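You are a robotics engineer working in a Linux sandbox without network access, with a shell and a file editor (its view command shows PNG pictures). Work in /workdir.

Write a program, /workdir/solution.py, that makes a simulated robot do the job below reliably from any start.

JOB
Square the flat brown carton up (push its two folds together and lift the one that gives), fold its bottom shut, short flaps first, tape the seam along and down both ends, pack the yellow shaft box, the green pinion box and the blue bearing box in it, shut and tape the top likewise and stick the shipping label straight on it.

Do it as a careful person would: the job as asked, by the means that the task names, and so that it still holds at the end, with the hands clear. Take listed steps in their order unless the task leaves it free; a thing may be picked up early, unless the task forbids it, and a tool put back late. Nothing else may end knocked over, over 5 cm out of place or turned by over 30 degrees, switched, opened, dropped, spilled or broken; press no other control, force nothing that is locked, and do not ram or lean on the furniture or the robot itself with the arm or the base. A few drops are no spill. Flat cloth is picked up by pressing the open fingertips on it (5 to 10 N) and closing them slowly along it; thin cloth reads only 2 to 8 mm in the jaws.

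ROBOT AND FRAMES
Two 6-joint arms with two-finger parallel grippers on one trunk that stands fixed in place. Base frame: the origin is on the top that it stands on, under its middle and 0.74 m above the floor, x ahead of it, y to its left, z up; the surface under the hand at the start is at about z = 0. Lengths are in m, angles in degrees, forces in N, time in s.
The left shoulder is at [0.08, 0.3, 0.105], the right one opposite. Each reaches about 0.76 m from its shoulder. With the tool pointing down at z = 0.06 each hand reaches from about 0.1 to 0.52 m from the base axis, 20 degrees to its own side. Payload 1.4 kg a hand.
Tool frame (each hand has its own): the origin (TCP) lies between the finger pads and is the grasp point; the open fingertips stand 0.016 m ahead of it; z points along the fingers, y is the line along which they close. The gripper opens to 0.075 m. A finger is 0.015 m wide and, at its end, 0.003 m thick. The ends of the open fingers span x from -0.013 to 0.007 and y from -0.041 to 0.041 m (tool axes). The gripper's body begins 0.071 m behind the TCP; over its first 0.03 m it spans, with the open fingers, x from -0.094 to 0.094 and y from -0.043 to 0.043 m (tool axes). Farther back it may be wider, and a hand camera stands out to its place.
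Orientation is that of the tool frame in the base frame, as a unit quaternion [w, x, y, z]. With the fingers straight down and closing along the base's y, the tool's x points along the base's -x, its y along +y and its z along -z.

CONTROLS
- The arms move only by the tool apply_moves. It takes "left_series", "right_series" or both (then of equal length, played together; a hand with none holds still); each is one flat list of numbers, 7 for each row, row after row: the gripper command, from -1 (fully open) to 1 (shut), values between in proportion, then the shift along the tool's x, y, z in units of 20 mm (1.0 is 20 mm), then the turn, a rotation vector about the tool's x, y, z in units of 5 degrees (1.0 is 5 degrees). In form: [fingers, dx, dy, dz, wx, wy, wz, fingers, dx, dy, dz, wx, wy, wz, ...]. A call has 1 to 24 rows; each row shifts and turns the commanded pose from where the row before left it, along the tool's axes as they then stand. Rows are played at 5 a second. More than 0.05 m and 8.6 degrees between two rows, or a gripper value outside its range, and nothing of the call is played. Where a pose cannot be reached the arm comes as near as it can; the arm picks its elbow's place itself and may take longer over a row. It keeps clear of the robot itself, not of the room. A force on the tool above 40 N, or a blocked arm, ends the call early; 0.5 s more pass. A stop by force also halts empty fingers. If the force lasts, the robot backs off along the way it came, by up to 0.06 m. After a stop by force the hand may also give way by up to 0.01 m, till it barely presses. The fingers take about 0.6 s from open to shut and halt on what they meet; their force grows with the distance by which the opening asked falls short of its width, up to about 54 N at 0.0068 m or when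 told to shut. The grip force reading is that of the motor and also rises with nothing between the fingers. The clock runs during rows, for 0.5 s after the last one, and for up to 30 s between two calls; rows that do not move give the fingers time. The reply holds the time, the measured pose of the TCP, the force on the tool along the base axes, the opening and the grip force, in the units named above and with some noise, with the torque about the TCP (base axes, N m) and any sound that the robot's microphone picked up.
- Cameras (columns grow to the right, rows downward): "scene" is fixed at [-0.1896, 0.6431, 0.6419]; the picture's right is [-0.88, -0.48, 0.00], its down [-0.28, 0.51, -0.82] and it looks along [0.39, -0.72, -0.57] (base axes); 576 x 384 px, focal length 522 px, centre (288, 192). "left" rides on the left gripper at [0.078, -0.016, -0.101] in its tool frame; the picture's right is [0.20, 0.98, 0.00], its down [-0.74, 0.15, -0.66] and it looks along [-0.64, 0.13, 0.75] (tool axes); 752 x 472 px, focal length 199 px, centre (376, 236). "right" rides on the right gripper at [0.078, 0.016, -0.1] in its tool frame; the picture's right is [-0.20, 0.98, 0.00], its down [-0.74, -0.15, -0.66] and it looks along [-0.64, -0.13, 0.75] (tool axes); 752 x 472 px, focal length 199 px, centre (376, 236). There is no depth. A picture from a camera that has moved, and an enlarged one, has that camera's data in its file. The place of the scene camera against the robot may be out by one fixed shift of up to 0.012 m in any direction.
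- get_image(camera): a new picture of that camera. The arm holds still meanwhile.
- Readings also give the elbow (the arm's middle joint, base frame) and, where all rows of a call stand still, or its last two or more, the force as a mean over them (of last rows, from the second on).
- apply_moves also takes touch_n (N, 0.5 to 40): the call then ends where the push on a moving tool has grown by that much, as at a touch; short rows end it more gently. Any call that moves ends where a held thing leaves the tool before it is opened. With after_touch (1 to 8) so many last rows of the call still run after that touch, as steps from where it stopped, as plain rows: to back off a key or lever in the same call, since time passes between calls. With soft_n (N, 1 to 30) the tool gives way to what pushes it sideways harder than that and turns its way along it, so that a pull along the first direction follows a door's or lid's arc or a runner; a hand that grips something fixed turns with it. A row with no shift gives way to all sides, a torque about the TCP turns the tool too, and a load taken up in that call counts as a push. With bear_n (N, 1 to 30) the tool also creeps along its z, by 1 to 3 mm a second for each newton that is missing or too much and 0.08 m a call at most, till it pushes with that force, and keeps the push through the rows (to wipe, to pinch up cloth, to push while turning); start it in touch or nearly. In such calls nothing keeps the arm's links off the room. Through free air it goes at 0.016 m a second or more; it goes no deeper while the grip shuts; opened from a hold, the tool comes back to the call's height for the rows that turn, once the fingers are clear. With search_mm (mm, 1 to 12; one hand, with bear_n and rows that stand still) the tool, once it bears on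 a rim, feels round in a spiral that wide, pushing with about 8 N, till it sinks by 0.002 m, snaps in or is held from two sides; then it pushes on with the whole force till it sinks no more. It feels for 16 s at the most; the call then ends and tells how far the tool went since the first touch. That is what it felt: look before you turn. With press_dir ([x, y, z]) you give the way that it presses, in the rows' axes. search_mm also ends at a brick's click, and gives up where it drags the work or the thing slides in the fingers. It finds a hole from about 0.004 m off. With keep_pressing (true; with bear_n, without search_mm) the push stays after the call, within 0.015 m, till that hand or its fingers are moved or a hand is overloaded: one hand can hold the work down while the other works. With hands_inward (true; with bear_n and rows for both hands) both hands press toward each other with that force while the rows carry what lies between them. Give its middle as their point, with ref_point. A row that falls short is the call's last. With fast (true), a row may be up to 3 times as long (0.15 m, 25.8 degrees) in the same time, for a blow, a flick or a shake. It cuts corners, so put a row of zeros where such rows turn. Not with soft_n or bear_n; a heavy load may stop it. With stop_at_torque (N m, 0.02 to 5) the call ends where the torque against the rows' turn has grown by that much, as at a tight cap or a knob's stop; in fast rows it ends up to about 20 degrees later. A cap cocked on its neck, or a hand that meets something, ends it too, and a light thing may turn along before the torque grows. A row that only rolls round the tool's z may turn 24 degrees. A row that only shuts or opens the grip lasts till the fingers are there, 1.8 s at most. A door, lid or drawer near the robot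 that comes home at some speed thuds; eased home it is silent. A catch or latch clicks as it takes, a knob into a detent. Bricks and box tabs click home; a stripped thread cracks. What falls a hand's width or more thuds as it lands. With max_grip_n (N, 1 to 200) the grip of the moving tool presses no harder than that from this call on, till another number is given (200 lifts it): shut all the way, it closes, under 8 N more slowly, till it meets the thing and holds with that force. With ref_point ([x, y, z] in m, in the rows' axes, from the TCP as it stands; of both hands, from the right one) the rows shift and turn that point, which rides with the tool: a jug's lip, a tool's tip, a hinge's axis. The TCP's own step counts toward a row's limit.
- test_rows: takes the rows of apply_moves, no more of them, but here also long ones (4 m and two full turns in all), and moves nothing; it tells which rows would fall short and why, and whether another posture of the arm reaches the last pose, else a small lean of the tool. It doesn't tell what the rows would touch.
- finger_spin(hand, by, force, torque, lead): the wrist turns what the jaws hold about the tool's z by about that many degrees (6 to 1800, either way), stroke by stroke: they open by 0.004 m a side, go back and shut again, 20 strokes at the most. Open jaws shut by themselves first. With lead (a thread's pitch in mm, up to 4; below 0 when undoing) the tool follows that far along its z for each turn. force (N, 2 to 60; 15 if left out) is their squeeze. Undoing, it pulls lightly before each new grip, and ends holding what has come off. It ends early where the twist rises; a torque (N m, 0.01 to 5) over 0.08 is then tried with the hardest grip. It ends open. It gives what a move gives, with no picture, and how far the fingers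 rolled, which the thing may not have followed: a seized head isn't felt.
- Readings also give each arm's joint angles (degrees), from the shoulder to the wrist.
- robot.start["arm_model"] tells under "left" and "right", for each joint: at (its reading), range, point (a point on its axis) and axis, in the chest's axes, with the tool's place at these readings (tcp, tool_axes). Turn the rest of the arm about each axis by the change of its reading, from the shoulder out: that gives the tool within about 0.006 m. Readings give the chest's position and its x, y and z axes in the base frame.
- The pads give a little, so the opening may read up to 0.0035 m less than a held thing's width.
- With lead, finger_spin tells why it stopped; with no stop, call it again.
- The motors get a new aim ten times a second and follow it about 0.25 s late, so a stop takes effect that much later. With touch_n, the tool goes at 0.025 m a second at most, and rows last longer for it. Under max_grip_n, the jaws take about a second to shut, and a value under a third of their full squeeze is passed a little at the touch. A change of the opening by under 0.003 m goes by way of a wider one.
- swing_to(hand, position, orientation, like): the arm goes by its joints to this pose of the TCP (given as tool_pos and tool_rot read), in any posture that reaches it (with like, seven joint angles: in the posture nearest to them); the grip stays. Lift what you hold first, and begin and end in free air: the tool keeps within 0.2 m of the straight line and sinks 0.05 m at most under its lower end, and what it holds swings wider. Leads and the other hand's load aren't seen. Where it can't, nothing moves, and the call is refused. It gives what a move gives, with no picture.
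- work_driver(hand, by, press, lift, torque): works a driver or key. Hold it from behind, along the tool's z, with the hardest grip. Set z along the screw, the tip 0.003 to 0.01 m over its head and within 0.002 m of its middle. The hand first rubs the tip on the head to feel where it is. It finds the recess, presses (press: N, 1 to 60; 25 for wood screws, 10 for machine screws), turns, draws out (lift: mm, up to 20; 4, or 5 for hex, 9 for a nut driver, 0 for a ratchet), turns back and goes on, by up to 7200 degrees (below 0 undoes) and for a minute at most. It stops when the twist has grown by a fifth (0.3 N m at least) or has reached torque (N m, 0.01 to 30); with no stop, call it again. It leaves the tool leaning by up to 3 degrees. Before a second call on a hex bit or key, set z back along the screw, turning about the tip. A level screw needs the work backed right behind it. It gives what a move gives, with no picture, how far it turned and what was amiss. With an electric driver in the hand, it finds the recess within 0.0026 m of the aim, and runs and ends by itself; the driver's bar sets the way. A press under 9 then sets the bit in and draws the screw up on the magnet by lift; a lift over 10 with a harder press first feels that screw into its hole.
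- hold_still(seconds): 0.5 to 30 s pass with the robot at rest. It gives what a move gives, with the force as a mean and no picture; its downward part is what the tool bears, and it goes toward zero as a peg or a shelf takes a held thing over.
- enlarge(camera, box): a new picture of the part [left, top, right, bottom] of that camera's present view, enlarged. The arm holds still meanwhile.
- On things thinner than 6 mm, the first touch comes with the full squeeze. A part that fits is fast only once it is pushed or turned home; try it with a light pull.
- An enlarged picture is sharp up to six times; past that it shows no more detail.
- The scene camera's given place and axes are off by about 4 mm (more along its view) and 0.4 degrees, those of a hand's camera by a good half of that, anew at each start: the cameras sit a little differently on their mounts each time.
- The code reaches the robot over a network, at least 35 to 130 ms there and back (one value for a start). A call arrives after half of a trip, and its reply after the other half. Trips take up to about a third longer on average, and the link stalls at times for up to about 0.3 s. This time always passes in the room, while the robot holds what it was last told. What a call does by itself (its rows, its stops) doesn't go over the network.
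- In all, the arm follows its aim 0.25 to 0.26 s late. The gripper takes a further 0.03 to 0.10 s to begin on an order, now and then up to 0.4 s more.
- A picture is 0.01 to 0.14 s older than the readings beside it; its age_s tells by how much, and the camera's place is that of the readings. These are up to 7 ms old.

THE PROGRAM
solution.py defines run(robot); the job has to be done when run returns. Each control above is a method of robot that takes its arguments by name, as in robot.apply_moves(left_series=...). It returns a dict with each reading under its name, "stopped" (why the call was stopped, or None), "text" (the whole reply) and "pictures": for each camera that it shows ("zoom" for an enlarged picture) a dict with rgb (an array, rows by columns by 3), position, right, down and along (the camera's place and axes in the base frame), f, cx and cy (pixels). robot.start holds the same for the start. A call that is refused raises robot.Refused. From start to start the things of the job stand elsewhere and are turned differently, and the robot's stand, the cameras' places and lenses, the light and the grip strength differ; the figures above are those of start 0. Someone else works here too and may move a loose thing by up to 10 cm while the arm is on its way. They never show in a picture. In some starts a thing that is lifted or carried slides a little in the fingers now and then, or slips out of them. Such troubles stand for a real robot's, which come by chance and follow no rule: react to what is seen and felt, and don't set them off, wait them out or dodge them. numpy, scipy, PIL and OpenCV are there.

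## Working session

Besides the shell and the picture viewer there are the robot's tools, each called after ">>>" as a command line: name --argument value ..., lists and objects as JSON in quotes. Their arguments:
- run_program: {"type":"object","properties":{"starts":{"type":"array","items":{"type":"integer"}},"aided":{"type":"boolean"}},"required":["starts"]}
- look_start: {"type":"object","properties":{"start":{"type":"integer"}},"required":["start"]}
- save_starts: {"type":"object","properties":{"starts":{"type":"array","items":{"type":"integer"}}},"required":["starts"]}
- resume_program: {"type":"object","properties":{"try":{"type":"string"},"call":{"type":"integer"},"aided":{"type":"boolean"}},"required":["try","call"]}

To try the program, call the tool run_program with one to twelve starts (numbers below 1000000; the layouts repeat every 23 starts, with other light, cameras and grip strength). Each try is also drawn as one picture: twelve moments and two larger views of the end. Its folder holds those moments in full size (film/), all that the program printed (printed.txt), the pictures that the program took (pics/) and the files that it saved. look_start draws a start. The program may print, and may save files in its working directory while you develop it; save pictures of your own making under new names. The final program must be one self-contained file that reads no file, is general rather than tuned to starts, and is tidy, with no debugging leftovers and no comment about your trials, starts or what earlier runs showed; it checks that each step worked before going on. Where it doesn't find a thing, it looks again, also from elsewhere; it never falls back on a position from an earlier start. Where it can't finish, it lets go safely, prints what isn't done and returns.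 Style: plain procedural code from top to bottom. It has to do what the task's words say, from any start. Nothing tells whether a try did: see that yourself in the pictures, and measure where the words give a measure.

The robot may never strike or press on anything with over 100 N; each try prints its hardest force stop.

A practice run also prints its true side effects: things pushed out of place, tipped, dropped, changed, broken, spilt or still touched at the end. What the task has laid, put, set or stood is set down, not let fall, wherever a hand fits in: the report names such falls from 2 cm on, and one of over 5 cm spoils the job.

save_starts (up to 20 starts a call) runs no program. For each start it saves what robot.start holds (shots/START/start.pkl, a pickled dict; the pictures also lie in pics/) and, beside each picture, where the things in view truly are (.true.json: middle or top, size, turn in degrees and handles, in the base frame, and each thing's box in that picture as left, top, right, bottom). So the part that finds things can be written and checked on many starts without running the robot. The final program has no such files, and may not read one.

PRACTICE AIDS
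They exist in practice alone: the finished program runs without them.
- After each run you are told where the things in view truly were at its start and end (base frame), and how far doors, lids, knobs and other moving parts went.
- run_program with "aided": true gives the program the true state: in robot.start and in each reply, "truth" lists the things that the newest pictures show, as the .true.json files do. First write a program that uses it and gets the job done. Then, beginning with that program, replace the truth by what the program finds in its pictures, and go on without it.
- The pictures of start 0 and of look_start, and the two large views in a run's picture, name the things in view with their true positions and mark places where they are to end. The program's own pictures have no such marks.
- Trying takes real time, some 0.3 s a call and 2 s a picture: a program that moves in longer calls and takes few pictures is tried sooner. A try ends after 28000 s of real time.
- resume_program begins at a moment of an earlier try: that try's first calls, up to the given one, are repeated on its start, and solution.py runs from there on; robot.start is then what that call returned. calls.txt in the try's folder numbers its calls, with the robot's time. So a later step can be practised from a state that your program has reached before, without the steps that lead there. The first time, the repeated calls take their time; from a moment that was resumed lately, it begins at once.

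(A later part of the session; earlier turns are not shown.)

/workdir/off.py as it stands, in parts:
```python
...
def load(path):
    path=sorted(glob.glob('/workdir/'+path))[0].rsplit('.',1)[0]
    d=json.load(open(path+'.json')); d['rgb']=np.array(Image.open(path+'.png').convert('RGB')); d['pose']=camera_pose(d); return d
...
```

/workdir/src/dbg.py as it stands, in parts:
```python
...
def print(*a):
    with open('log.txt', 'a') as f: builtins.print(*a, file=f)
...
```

View /workdir/v/a.png

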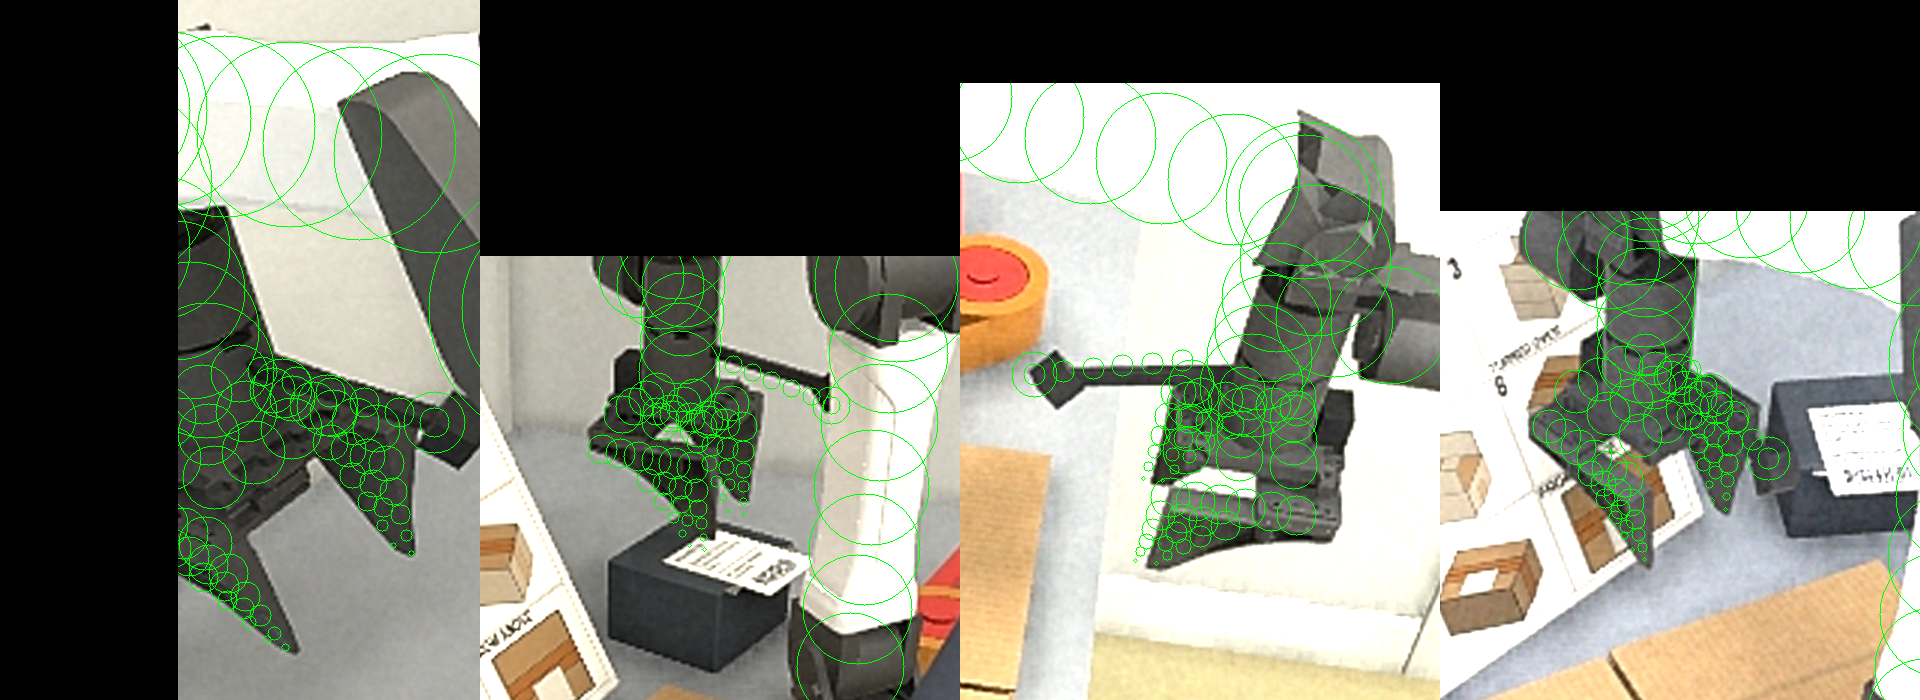

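```bash
cd /workdir && ls && cat src/kin.py src/shapes.py
```

```text
exp
fitarm.py
mk.sh
off.py
parts.txt
pics
pr.sh
runs
sheet.py
shots
solution.py
src
start0
t.py
v
import re

import numpy as np
import cv2
from scipy.spatial.transform import Rotation
from scipy.optimize import least_squares

X, Y, Z = np.eye(3)
SIDE = {"left": 1.0, "right": -1.0}
OTHER = {"left": "right", "right": "left"}


# ---------------------------------------------------------------- poses

def unit(v):
    v = np.asarray(v, float)
    return v / np.linalg.norm(v)


def rot(axis, degrees):
    return cv2.Rodrigues(unit(axis) * np.radians(degrees))[0]


def rotvec(R):
    return Rotation.from_matrix(R).as_rotvec()


def pose(p=(0, 0, 0), R=None):
    T = np.eye(4)
    T[:3, 3] = p
    if R is not None:
        T[:3, :3] = R
    return T


def inv(T):
    return pose(-T[:3, :3].T @ T[:3, 3], T[:3, :3].T)


def at(T, points):
    return np.asarray(points, float) @ T[:3, :3].T + T[:3, 3]


def shifted(T, d):
    return pose(T[:3, 3] + d, T[:3, :3])


def about(point, axis, degrees):
    R = rot(axis, degrees)
    return pose(point - R @ point, R)


def frame(z, y):
    """Tool axes with the fingers along z, closing as nearly as possible along y."""
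    z = unit(z)
    x = unit(np.cross(y, z))
    return np.column_stack([x, np.cross(z, x), z])


def blend(A, B, s):
    turn = cv2.Rodrigues(rotvec(A[:3, :3].T @ B[:3, :3]) * s)[0]
    return pose(A[:3, 3] + s * (B[:3, 3] - A[:3, 3]), A[:3, :3] @ turn)


def gap(A, B):
    """Distance (m) and angle (degrees) between two poses."""
    c = (np.trace(A[:3, :3].T @ B[:3, :3]) - 1) / 2
    return np.linalg.norm(A[:3, 3] - B[:3, 3]), np.degrees(np.arccos(np.clip(c, -1, 1)))


def heading(degrees):
    return np.array([np.cos(np.radians(degrees)), np.sin(np.radians(degrees)), 0.0])


def bearing(v):
    return np.degrees(np.arctan2(v[1], v[0]))


def wrap(degrees, period=360.0):
    return (degrees + period / 2) % period - period / 2


# ---------------------------------------------------------------- arm kinematics

UPPER_ARM, FOREARM, WRIST = 0.264, np.array([0.245, 0.06]), 0.074
TCP_FROM_WRIST = np.array([0.044, 0.0, 0.1663])


def arm_base(hand):
    return np.array([0.06, 0.3 * SIDE[hand], 0.105])


def joint_limits(hand):
    yaw = (-173, 148) if hand == "left" else (-148, 173)
    return np.array([yaw, (-88, 118), (2, 175), (-88, 88), (-88, 88), (-118, 118)], float).T


def joints_of(reply, hand):
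    a, s = reply[hand + "_joint angles"], SIDE[hand]
    return np.array([-s * a[0], a[1], a[3], a[4], s * (a[5] - 90), s * a[6]])


def forward(hand, q):
    """Tool pose, and the shoulder, elbow and two wrist points, at joint angles q."""
    R0 = rot(Z, q[0])
    shoulder = arm_base(hand) + 0.02 * R0[:, 0]
    elbow = shoulder + UPPER_ARM * (R0 @ rot(Y, q[1]))[:, 2]
    wrist = elbow + R0 @ rot(Y, q[1] + q[2]) @ [-FOREARM[1], 0, FOREARM[0]]
    R = R0 @ rot(Y, q[1] + q[2] + q[3])
    centre = wrist + WRIST * R[:, 2]
    R = R @ rot(X, -q[4]) @ rot(Z, -q[5])
    return pose(centre + R @ TCP_FROM_WRIST, R), np.array([shoulder, elbow, wrist, centre])


def inverse(hand, T):
    """Joint angles for a tool pose, and the degrees left to the nearest limit (below 0: out of reach)."""
    R = T[:3, :3]
    w = T[:3, 3] - R @ TCP_FROM_WRIST - arm_base(hand)
    yaw = np.arctan2(w[1], w[0])
    out, across = np.array([np.cos(yaw), np.sin(yaw), 0]), np.array([-np.sin(yaw), np.cos(yaw), 0])
    pitch = np.arctan2(R[:, 2] @ out, R[2, 2]) % (2 * np.pi)
    swing = np.arcsin(np.clip(R[:, 2] @ across, -1, 1))
    x_axis = np.cos(pitch) * out - np.sin(pitch) * Z
    roll = np.arctan2(x_axis @ R[:, 1], x_axis @ R[:, 0])
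    r, h = w @ out - 0.02 - WRIST * np.sin(pitch), w[2] - WRIST * np.cos(pitch)
    span, fore = np.hypot(r, h), np.hypot(*FOREARM)
    c = (span ** 2 - UPPER_ARM ** 2 - fore ** 2) / (2 * UPPER_ARM * fore)
    bend = np.arccos(np.clip(c, -1, 1))
    lift = np.arctan2(r, h) - np.arctan2(fore * np.sin(bend), UPPER_ARM + fore * np.cos(bend))
    elbow = bend + np.arctan2(FOREARM[1], FOREARM[0])
    q = np.degrees([yaw, lift, elbow, pitch - lift - elbow, swing, roll])
    low, high = joint_limits(hand)
    return q, min(np.min(q - low), np.min(high - q), (0.99 - c) * 100)


# ---------------------------------------------------------------- the robot's shape

def string_of(a, b, radius, count):
    return np.column_stack([np.linspace(a, b, count), np.full(count, radius)])


def finger_balls():
    balls = []
    for z, back in ((0.013, -0.010), (0.003, -0.016), (-0.009, -0.024), (-0.022, -0.032), (-0.037, -0.045), (-0.056, -0.084)):
        radius = 0.0015 + 0.15 * (0.016 - z)
        front = 0.005 - radius
        balls.append(string_of((front, radius, z), (back, radius, z), radius, 2 + int((front - back) / 0.018)))
    return np.vstack(balls)


FINGER = finger_balls()
TIP = np.array([-0.003, 0.0, 0.016])


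def hand_balls(hand, width):
    """Balls (x, y, z, radius) that fill the gripper, in the tool's frame."""
    finger = FINGER + (0, width / 2, 0, 0)
    camera = np.array([0.086, -0.017 * SIDE[hand], -0.11])
    parts = [finger, finger * (1, -1, 1, 1), string_of((-0.044, 0, -0.11), (-0.044, 0, -0.175), 0.032, 4),
             string_of((0, 0, -0.122), camera, 0.007, 6), [(*camera, 0.014)]]
    parts += [string_of((x, -0.032, -0.08), (x, 0.032, -0.08), 0.015, 4) for x in (-0.076, -0.044, -0.012)]
    return np.vstack(parts)


def arm_balls(hand, q, gripper):
    """The gripper's balls (and those of its load) followed by the arm's, in the base frame."""
    T, (shoulder, elbow, wrist, centre) = forward(hand, q)
    across = heading(q[0] + 90)
    outward = np.cross(centre - wrist, across) / WRIST
    up = np.cross(unit(wrist - elbow), across)
    return np.vstack([np.column_stack([at(T, gripper[:, :3]), gripper[:, 3]]),
                      string_of(centre + 0.035 * outward, centre + 0.066 * outward, 0.034, 2),
                      string_of(wrist, (wrist + centre) / 2 + 0.015 * outward, 0.043, 2),
                      string_of(elbow + 0.045 * up + 0.22 * (wrist - elbow), wrist, 0.036, 6),
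                      [(*elbow, 0.05)], string_of(elbow, shoulder, 0.038, 7)])
```

```bash
cd /workdir && cat src/motion.py src/dbg.py src/dbgtail.py mk.sh pr.sh; cat exp/e2.py; cat exp/e3.py; nproc; free -g
```

```text
# ---------------------------------------------------------------- moving

STATE = {}
AIM, GRIP = {}, {}


class Trouble(Exception):
    """A step did not work."""


def note(reply):
    if "clock" in reply:
        STATE["reply"] = reply
    return reply


def tool(hand):
    """The tool's pose as the motors read it."""
    reply = STATE["reply"]
    w, x, y, z = reply[hand + "_tool_rot"]
    return pose(reply[hand + "_tool_pos"], Rotation.from_quat([x, y, z, w]).as_matrix())


def opening(hand):
    return STATE["reply"][hand + "_width"]


def force(hand):
    reply = STATE["reply"]
    return np.array(reply.get(hand + "_mean force", reply[hand + "_ft_force"]))


def connect(robot):
    STATE["robot"] = robot
    note(robot.start)
    for hand in SIDE:
        AIM[hand] = tool(hand)
        GRIP[hand] = 0.075


def play(tracks, **options):
    """Play equally long lists of poses, one pose a row. Returns why it stopped early, or None."""
    count = len(next(iter(tracks.values())))
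    for first in range(0, count, 24):
        series, paths = {}, {}
        for hand, poses in tracks.items():
            paths[hand] = [AIM[hand]] + [reachable(hand, T) for T in poses[first:first + 24]]
            rows = []
            for A, B in zip(paths[hand], paths[hand][1:]):
                step = inv(A) @ B
                rows += [1 - GRIP[hand] / 0.0375, *(step[:3, 3] / 0.02), *(np.degrees(rotvec(step[:3, :3])) / 5)]
            series[hand + "_series"] = [float(v) for v in rows]
        reply = note(STATE["robot"].apply_moves(**series, **options))
        for hand, path in paths.items():
            AIM[hand] = aim_after_stop(hand, path, reply["stopped"]) if reply["stopped"] else path[-1]
        if reply["stopped"]:
            return reply["stopped"]
    return None


def reachable(hand, T):
    """The pose itself, or the one that the joints' limits allow in its stead."""
    q, margin = inverse(hand, T)
    if margin >= 0.5:
        return T
    print("clipped", hand, T[:3, 3].round(3), q.round(0), round(margin, 1))  # DBG
    low, high = joint_limits(hand)
    return forward(hand, np.clip(q, np.maximum(low + 0.6, [-999, -999, 24, -999, -999, -999]), high - 0.6))[0]


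def aim_after_stop(hand, path, why):
    """Where the commanded pose lies after a call was ended early."""
    row = re.search(r"row (\d+)", why)
    here = tool(hand)
    if not row or "row's line" not in why:
        return here
    k = min(int(row.group(1)), len(path) - 1)
    along = [blend(path[i - 1], path[i], s) for i in range(max(1, k - 2), k + 1) for s in np.linspace(0, 1, 21)]
    return min(along, key=lambda T: np.hypot(*(np.array(gap(T, here)) * (1, 0.001))))


def move(speed=0.15, turn=35.0, left=None, right=None, **options):
    """Take one or both hands along straight lines through their poses, in step with each other."""
    goals = {hand: np.reshape(g, (-1, 4, 4)) for hand, g in (("left", left), ("right", right)) if g is not None}
    tracks = {hand: [AIM[hand]] for hand in goals}
    for k in range(len(next(iter(goals.values())))):
        gaps = np.array([gap(tracks[hand][-1], goals[hand][k]) for hand in goals])
        rows = max(1, int(np.ceil(5 * np.max(gaps / (speed, turn)) - 0.01)))
        for hand in goals:
            begin = tracks[hand][-1]
            tracks[hand] += [blend(begin, goals[hand][k], (i + 1) / rows) for i in range(rows)]
    return play({hand: poses[1:] for hand, poses in tracks.items()}, **options)


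def go(hand, goals, speed=0.15, turn=35.0, **options):
    return move(speed, turn, **{hand: goals}, **options)


def jaws(hand, width, **options):
    GRIP[hand] = width
    play({hand: [AIM[hand]]}, **options)
    return opening(hand)


def joint_move(hand, goals, pace=1.0):
    """Move through free air along straight lines in joint space."""
    q, poses = inverse(hand, AIM[hand])[0], []
    for goal in goals:
        target = inverse(hand, goal)[0] if np.shape(goal) == (4, 4) else np.asarray(goal, float)
        fine = [forward(hand, q + s * (target - q))[0] for s in np.linspace(0, 1, 11)]
        steps = np.array([gap(a, b) for a, b in zip(fine, fine[1:])]) / (0.045 * pace, 8.0 * pace)
        rows = max(1, int(np.ceil(10 * steps.max())))
        poses += [forward(hand, q + (i + 1) / rows * (target - q))[0] for i in range(rows)]
        q = target
    return play({hand: poses})


# ---------------------------------------------------------------- pictures

def camera_pose(picture):
    R = np.column_stack([picture["right"], picture["down"], picture["along"]])
    return pose(picture["position"], Rotation.from_matrix(R).as_matrix())


def project(picture, points):
    p = at(inv(picture["pose"]), points)
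    return p[..., :2] / np.maximum(p[..., 2:], 1e-3) * picture["f"] + (picture["cx"] - 0.5, picture["cy"] - 0.5)


def rays(picture, pixels):
    xy = (np.asarray(pixels, float) - (picture["cx"] - 0.5, picture["cy"] - 0.5)) / picture["f"]
    return np.concatenate([xy, np.ones_like(xy[..., :1])], -1) @ picture["pose"][:3, :3].T


def on_level(picture, pixels, height):
    d, eye = rays(picture, pixels), picture["pose"][:3, 3]
    return eye + d * ((height - eye[2]) / np.minimum(d[..., 2:], -1e-3))


def take(camera, box=None):
    robot = STATE["robot"]
    if box is None:
        picture = robot.get_image(camera=camera)["pictures"][camera]
    else:
        picture = robot.enlarge(camera=camera, box=[int(round(v)) for v in box])["pictures"]["zoom"]
    return dict(picture, pose=camera_pose(picture), camera=camera)

import time, pickle, json
np.set_printoptions(precision=4, suppress=True, linewidth=200)
T0 = time.time()
import builtins
def print(*a):
    with open('log.txt', 'a') as f: builtins.print(*a, file=f)
def truth():
    return {t['name'].replace('flat brown carton','c'): t for t in STATE['reply'].get('truth', [])}
def ab(n):
    return ''.join(w[0] for w in n.split()[1:]).upper() if n.startswith('c ') else n
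def sh(tag, hands=('left','right'), things=True):
    r = STATE['reply']
    s = f"[{r['clock']:.0f}s/{time.time()-T0:.0f}] {tag}:"
    for h in hands:
        s += f" {h[0]} {np.round(tool(h)[:3,3],3)} e{np.round((tool(h)[:3,3]-AIM[h][:3,3])*1000,1)} {gap(tool(h),AIM[h])[1]:.1f}d F{np.round(force(h),1)} w{opening(h):.4f}"
    if r['stopped']: s += ' STOP ' + str(r['stopped'])[11:34]+'..'+str(r['stopped'])[45:70]
    t = truth()
    if not (things and t): print(s)
    else:
        print(s, '|', ' '.join(f"{ab(n)}={v['now']:.0f}" for n, v in sorted(t.items()) if 'now' in v and abs(v['now'])>0.6), *([t['c']['centre'], t['c']['yaw'], t['c']['tilt']] if 'c' in t else []))
def zoom(p, size=0.5):
    sc = STATE.get('scene0')
    if sc is None:
        sc = STATE['robot'].start['pictures'].get('scene')
        sc = dict(sc, pose=camera_pose(sc)) if sc else take('scene')
        STATE['scene0'] = sc
    u, v = project(sc, p); w = size / 2 * sc['f'] / np.linalg.norm(sc['pose'][:3,3] - p); w = min(w, 288); h = w * 2 / 3
    u = np.clip(u, w, 576 - w); v = np.clip(v, h, 384 - h)
    return take('scene', [u - w, v - h, u + w, v + h])
def tp(p, head=0, tilt=0, roll=0):
    """tool pose: pointing down, tilted toward heading, rolled"""
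    return pose(p, rot(Z, head) @ rot(Y, 180 - tilt) @ rot(Z, -roll))
def chk(hand, Ts):
    for T in np.reshape(Ts, (-1,4,4)):
        q, m = inverse(hand, T)
        if m < 1: print('UNREACHABLE', hand, T[:3,3], q.round(0), round(m,1))
    return Ts
def extra():
    r = STATE['reply']
    print('   extra', {k: v for k, v in r.items() if k not in ('truth','text','pictures','clock','stopped') and not k.startswith(('left_','right_','chest'))})
def tip(p,R): return pose(p-R@[-0.003,0,0.016],R)
KNOWN=('yellow shaft box','green pinion box','blue bearing box','label feeder','leaflet','shipping label')
def others():
    for n,t in truth().items():
        if n not in KNOWN and not n.startswith('c ') and n!='c': print('      ',{k:v for k,v in t.items() if k not in ('size','foot_top_z') or 'gun' not in n})
    r=STATE['reply']; e={k: v for k, v in r.items() if k not in ('truth','text','pictures','clock','stopped') and not k.startswith(('left','right','chest','stopped'))}
    if e: print('      ',e)

_run = run
def run(robot):
    import traceback
    try: _run(robot)
    except Exception: print(''.join(traceback.format_exc().splitlines(True)[-12:])[-1500:])
#!/bin/bash
# usage: mk.sh exp.py  -> solution.py = lib + debug + experiment
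cd /workdir
cat $(cat parts.txt) src/dbg.py "$@" src/dbgtail.py > solution.py
python3 -c "import ast;ast.parse(open('/workdir/solution.py').read())"
date +%T
#!/bin/bash
cd /workdir; d=$(ls -d runs/$1* | sort -t/ -k2 -n | tail -1); echo $d; cat $d/printed.txt $d/log.txt
def tip(p,R): return pose(p-R@[-0.003,0,0.016],R)
def cpose():
    c=truth()['c inside']; return pose([c['top'][0],c['top'][1],0],rot(Z,c['yaw']))@pose([0,0.045,0])
def run(robot):
    connect(robot)
    L,R=['left'],['right']
    for n,to in (('blue bearing box',[0.2,-0.33,0.022]),):
        take('scene');t=truth().get(n,dict(centre=[0.252,-0.08],yaw=-102)); T=tp([*t['centre'][:2],to[2]],wrap(t['yaw'],180)); U=tp(to,-20)
        joint_move('right',[shifted(T,[0,0,0.08])]); take('scene');t=truth().get(n,dict(centre=[0.252,-0.08],yaw=-102)); T=tp([*t['centre'][:2],to[2]],wrap(t['yaw'],180))
        go('right',[shifted(T,[0,0,0.08]),T]); jaws('right',0.0); go('right',[shifted(T,[0,0,0.08]),shifted(U,[0,0,0.08]),U]); jaws('right',0.075); go('right',shifted(U,[0,0,0.1]))
    C=cpose()
    D=tip(at(C,[0.1,0,0.014]),tp([0,0,0],0,0,0)[:3,:3])
    joint_move('left',[shifted(D,[0,0,0.02])])
    go('left',shifted(D,[0,0,-0.02]),0.025,touch_n=4)
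    go('left',shifted(AIM['left'],[0,0,-0.004]),0.025)
    go('left',shifted(AIM['left'],[0.01,-0.12,0]),0.05)
    go('left',shifted(AIM['left'],[0,0.0,0.1]))
    C=cpose()
    u,v=C[:3,0],C[:3,1]
    GRIP['right']=0.0; GRIP['left']=0.05
    Rb=tp([0,0,0],80,58,-90)[:3,:3]
    B=tip(at(C,[-0.128,0,0.002]),Rb)
    joint_move('right',chk('right',[shifted(B,[0,-0.01,0.08])]))
    go('right',shifted(B,[0,-0.01,0.02]))
    go('right',shifted(B,[0,-0.01,-0.02]),0.025,touch_n=5);sh('b touch',R)
    go('right',shifted(AIM['right'],[0,0.01,-0.002]),0.025);sh('b in',R)
    Rp=tp([0,0,0],90,-15,0)[:3,:3]
    P=tip(at(C,[0.31,0,0.002]),Rp)
    joint_move('left',chk('left',[shifted(P,[0,0,0.06])]))
    go('left',shifted(P,[0,0,0.02]))
    go('left',shifted(P,[0,0,-0.02]),0.025,touch_n=5);sh('p touch',L)
    go('left',shifted(AIM['left'],[0,0,0.003]))
    go('left',shifted(AIM['left'],[0,-0.04,0]),0.025,touch_n=8);sh('p in')
    take('left');take('right')
    C=cpose()
    p0=at(AIM['left'],[-0.003,0,0.016]); hinge=at(C,[0.12,0,0.004]); r0=(p0-hinge)@u; print('r0',r0)
    def arc(a,r,lean=-15,off=0): 
        return tip(hinge+r*(np.cos(np.radians(a))*u+np.sin(np.radians(a))*Z)+off*(np.sin(np.radians(a))*u-np.cos(np.radians(a))*Z),rot(Z,-max(0,a-90)/3)@rot(Y,-min(a/10,5))@tp([0,0,0],90,lean,0)[:3,:3])
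    go('left',chk('left',[arc(0,r0-0.008),arc(4,r0-0.008),arc(10,r0-0.008)]),0.03);sh('10')
    zoom(at(C,[0.08,0,0.05]),0.6)
    go('left',chk('left',[arc(20,r0-0.01),arc(30,r0-0.015)]),0.05);sh('30')
    go('left',chk('left',[arc(45,0.15,-15,0.008),arc(60,0.145,-15,0.008)]),0.05);sh('60')
    for a in (75,90,105,120):
        go('left',chk('left',[arc(a,0.14,-20,0.008)]),0.05);sh(str(a),L)
        if a in(90,120): zoom(at(C,[0.08,0,0.05]),0.6)
        go('left',chk('left',[arc(a-35,0.14,-20,0.008)]),0.08);sh('back',[])
    note(robot.hold_still(seconds=5));sh('wait',[])
    zoom(at(C,[0.08,0,0.05]),0.6)
def run(robot):
    connect(robot)
    L,R=['left'],['right']
    G=pose([0.28,0.586,0],rot(Z,-82))
    grasp=G@pose([-0.038,-0.017,0.022],frame(-Z,-Y))
    q=Rotation.from_matrix(grasp[:3,:3]).as_quat()
    note(robot.swing_to(hand='left',position=list(grasp[:3,3]+[0,0,0.08]),orientation=[q[3],*q[:3]])); AIM['left']=shifted(grasp,[0,0,0.08]); sh('above',L,False); others()
    take('left')
    go('left',grasp,0.08); jaws('left',0.0); sh('grip',L,False); others(); take('left')
    RT=inv(G@pose([0.1415,-0.0505,0.029]))@grasp
    def gun(x,z,a,y=0.08): return pose([x,y,z],rot(Y,-a)@np.column_stack([-X,Z,Y]))@RT
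    go('left',shifted(grasp,[0,0,0.08]),0.08); sh('lift',L,False); others(); take('left')
    joint_move('left',[tp([0.3,0.5,0.3],50,70,0),tp([0.35,0.2,0.32],-20,90,0),gun(0.15,0.07,80)],0.7); sh('over',L,False); others(); take('left')
    H=tip(np.array([0.25,-0.07,0.0]),tp([0,0,0],80,15,0)[:3,:3])
    joint_move('right',[shifted(H,[0,0,0.08])]); go('right',shifted(H,[0,0,-0.005])); sh('hold',R)
    def pic(x): take('right'); zoom(np.array([x,0.08,0.04]),0.3)
    pic(0.15)
    for z in (0.04,0.03,0.02,0.01):
        go('left',gun(0.15,z,80),0.04); sh(f'z{z}',L); others()
    pic(0.15)
    for x in (0.18,0.22,0.26):
        go('left',gun(x,0.01,70),0.04); sh(f'x{x}',L); others()
    pic(0.22)
    go('left',gun(0.29,0.07,70),0.04); sh(f'up',L); others(); pic(0.22)
    go('left',gun(0.26,0.05,70),0.04); sh(f'slack',L); others(); pic(0.22)
2
               total        used        free      shared  buff/cache   available
Mem:               3           0           3           0           0           3
Swap:              0           0           0
```

View /workdir/start0/pics/000_scene.png

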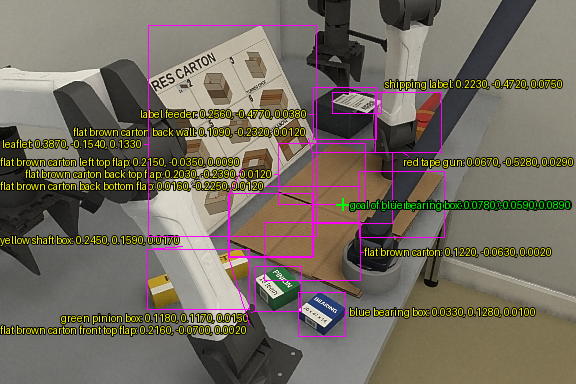

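```bash
cd /workdir && ls runs v; ls runs/011*; cat runs/011*/calls.txt | head -60; cat runs/011*/log.txt; cat off.py sheet.py; python3 -c "
import json
for t in json.load(open('shots/19/pics/000_scene.true.json')) if True else []: print(t)
" | head -60
```

```text
runs:
003_start1
004_start1
005_start1
006_start10
007_start19
008_start19
009_start19
010_start19
011_start19
012_start19

v:
a.png
all0.png
all1.png
b.png
s0.png
calls.txt
film
film.png
log.txt
pics
printed.txt
solution.py
1 2.4 s apply_moves
2 3.8 s apply_moves
3 5.4 s apply_moves
4 8.6 s apply_moves
5 10.0 s apply_moves
6 11.3 s apply_moves
7 11.4 s get_image
8 14.6 s apply_moves
9 14.7 s get_image
10 16.1 s apply_moves
11 17.6 s apply_moves
12 22.1 s apply_moves
13 23.1 s apply_moves
14 24.5 s apply_moves
15 26.1 s apply_moves
16 27.9 s apply_moves
17 28.7 s apply_moves
18 31.9 s apply_moves
19 33.4 s apply_moves
20 35.5 s apply_moves
21 36.5 s apply_moves
22 38.7 s apply_moves
23 39.9 s apply_moves
24 42.8 s apply_moves
25 43.8 s apply_moves
26 45.7 s apply_moves
27 46.5 s apply_moves
28 48.5 s apply_moves
29 48.5 s get_image
30 48.6 s get_image
31 50.6 s apply_moves
32 50.6 s get_image
33 50.7 s enlarge
34 52.6 s apply_moves
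35 54.8 s apply_moves
36 56.2 s apply_moves
37 57.9 s apply_moves
38 60.9 s apply_moves
39 61.0 s enlarge
40 62.8 s apply_moves
41 65.7 s apply_moves
42 67.5 s apply_moves
43 70.5 s apply_moves
44 70.5 s enlarge
45 72.3 s apply_moves
46 77.9 s hold_still
47 77.9 s enlarge
[39s/57] b touch: r [ 0.241 -0.151  0.01 ] e[ 2.3  0.1 19.1] 0.6d F[ 0.  -0.6  1.7] w0.0000 | BW=178 LW=2
[40s/59] b in: r [ 0.242 -0.142  0.009] e[ 2.8 -1.2 20.9] 0.6d F[ 0.8 -0.9  1.2] w0.0000 | BW=178 LW=2
[46s/68] p touch: l [0.244 0.311 0.017] e[ 0.4 -0.2  0. ] 0.3d F[0.  0.6 1.3] w0.0499 STOP row 7 (left hand): the ..e tool changed by as much | BW=178 LW=2
[48s/72] p in: l [0.251 0.298 0.017] e[ 7.1  6.4 -3.1] 3.5d F[-0.9 -0.4 -0.3] w0.0499 r [ 0.242 -0.142  0.01 ] e[ 2.8 -1.2 21. ] 0.6d F[-1.1 -0.6  0. ] w0.0000 STOP row 7 (left hand): the ..e tool changed by as much | BW=178 LW=2
r0 0.177
[51s/78] 10: l [0.254 0.293 0.042] e[ 8.  12.6 -8. ] 4.5d F[ 0.3  3.7 -0.7] w0.0499 r [ 0.242 -0.142  0.01 ] e[ 2.9 -1.2 21. ] 0.6d F[-0.3 -1.7  0.8] w0.0000 | BW=178 LW=2 [0.247, -0.008, 0.009] 90.0 3
[53s/84] 30: l [0.258 0.283 0.09 ] e[ 12.9  28.6 -11.6] 10.6d F[-2.   9.6 -1.1] w0.0499 r [ 0.242 -0.142  0.01 ] e[ 2.9 -1.7 21. ] 0.7d F[-0.4 -4.9  1.4] w0.0000 | BW=178 LW=2 [0.248, -0.011, 0.022] 90.0 10
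[55s/88] 60: l [0.255 0.243 0.128] e[ 10.8  49.6 -13.9] 18.1d F[ 0.5 15.6  8.7] w0.0499 r [ 0.243 -0.144  0.009] e[ 4.  -3.7 20.9] 0.9d F[-0.6 -8.3  3.2] w0.0000 | BW=141 LW=39 [0.247, -0.011, 0.002] 91.0 0
[56s/91] 75: l [0.255 0.207 0.154] e[10.2 47.7  1.2] 16.7d F[-4.  20.  24.2] w0.0499 | BW=124 LW=56 [0.247, -0.012, 0.002] 91.0 0
[58s/95] back: | BBF=-2 BW=140 FBF=6 LBF=-3 LW=40 [0.255, -0.015, 0.007] 87.0 6
[61s/100] 90: l [0.248 0.128 0.15 ] e[  3.5   4.6 -10.1] 3.4d F[-0.7  3.8 -2.8] w0.0499 | BBF=-1 BW=113 FBF=1 LBF=-1 LW=67 [0.25, -0.017, 0.028] 89.0 10
[63s/105] back: | BBF=-1 BW=137 FBF=1 LBF=-1 LW=43 RBF=1 [0.251, -0.016, 0.023] 88.0 8
UNREACHABLE left [0.2448 0.0873 0.1573] [-32. -17. 118.  65. -15. 118.] -0.1
clipped left [0.245 0.087 0.157] [-32. -17. 118.  65. -15. 118.] -0.1
[66s/112] 105: l [0.25  0.103 0.142] e[  6.2  15.4 -15.1] 6.4d F[-1.9  7.5  1.3] w0.0499 | BBF=-1 BW=114 FBF=1 LBF=-1 LW=66 RBF=1 [0.257, -0.021, 0.044] 85.0 18
[68s/115] back: | BBF=-1 BW=136 FBF=1 LBF=-1 LW=44 RBF=1 [0.254, -0.018, 0.038] 87.0 15
UNREACHABLE left [0.2451 0.0528 0.1452] [-38. -11. 116.  61. -15. 119.] -1.0
clipped left [0.245 0.063 0.146] [-36. -12. 117.  61. -15. 118.] -0.1
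clipped left [0.245 0.053 0.145] [-38. -11. 116.  61. -15. 119.] -1.0
[70s/121] 120: l [0.257 0.101 0.118] e[ 13.3  47.7 -27.1] 15.1d F[ 1.6 15.7  3.3] w0.0499 | BBF=-1 BW=102 FBF=1 LBF=-1 LW=78 [0.263, -0.018, 0.03] 83.0 12
[72s/127] back: | BBF=-1 BW=133 LBF=-1 LW=47 RW=47 [0.258, -0.021, 0.046] 85.0 20
[78s/137] wait: | BBF=-1 BW=133 LBF=-1 LW=47 RW=47 [0.258, -0.021, 0.046] 85.0 19
# offline helpers
import json,glob,pickle,sys,os
from PIL import Image
for f in open('/workdir/parts.txt').read().split(): exec(open('/workdir/'+f).read())
np.set_printoptions(precision=4,suppress=True,linewidth=200)
def load(path):
    path=sorted(glob.glob('/workdir/'+path))[0].rsplit('.',1)[0]
    d=json.load(open(path+'.json')); d['rgb']=np.array(Image.open(path+'.png').convert('RGB')); d['pose']=camera_pose(d); return d
def tp(p, head=0, tilt=0, roll=0):
    return pose(p, rot(Z, head) @ rot(Y, 180 - tilt) @ rot(Z, -roll))
def save(im,name='a'): Image.fromarray(im).save(f'/workdir/v/{name}.png')
import sys,glob,os
from PIL import Image, ImageDraw
# usage: sheet.py [run-prefix|-] [cols] [first] [last] [width] [pattern]
a=sys.argv[1:]+[None]*6
run=sorted(glob.glob('/workdir/runs/'+(a[0] if a[0] and a[0]!='-' else '')+'*'),key=lambda p:int(os.path.basename(p).split('_')[0]))[-1]
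cols=int(a[1] or 3); W=int(a[4] or 576)
fs=sorted(glob.glob(run+'/'+(a[5] or 'pics/*.png')))
fs=[f for f in fs if '/pics/000_' not in f]
fs=fs[int(a[2] or 0):int(a[3] or 999)]
H=W*2//3
S=Image.new('RGB',(cols*W,max(8,H*((len(fs)+cols-1)//cols))))
for k,f in enumerate(fs):
    im=Image.open(f).convert('RGB'); s=min(W/im.width,H/im.height); im=im.resize((int(im.width*s),int(im.height*s)),Image.LANCZOS)
    ImageDraw.Draw(im).text((3,3),os.path.basename(f)[:-4],fill=(255,255,0))
    S.paste(im,((k%cols)*W,(k//cols)*H))
S.save('/workdir/v/a.png'); print(run,len(fs),S.size)
time_s
things
```

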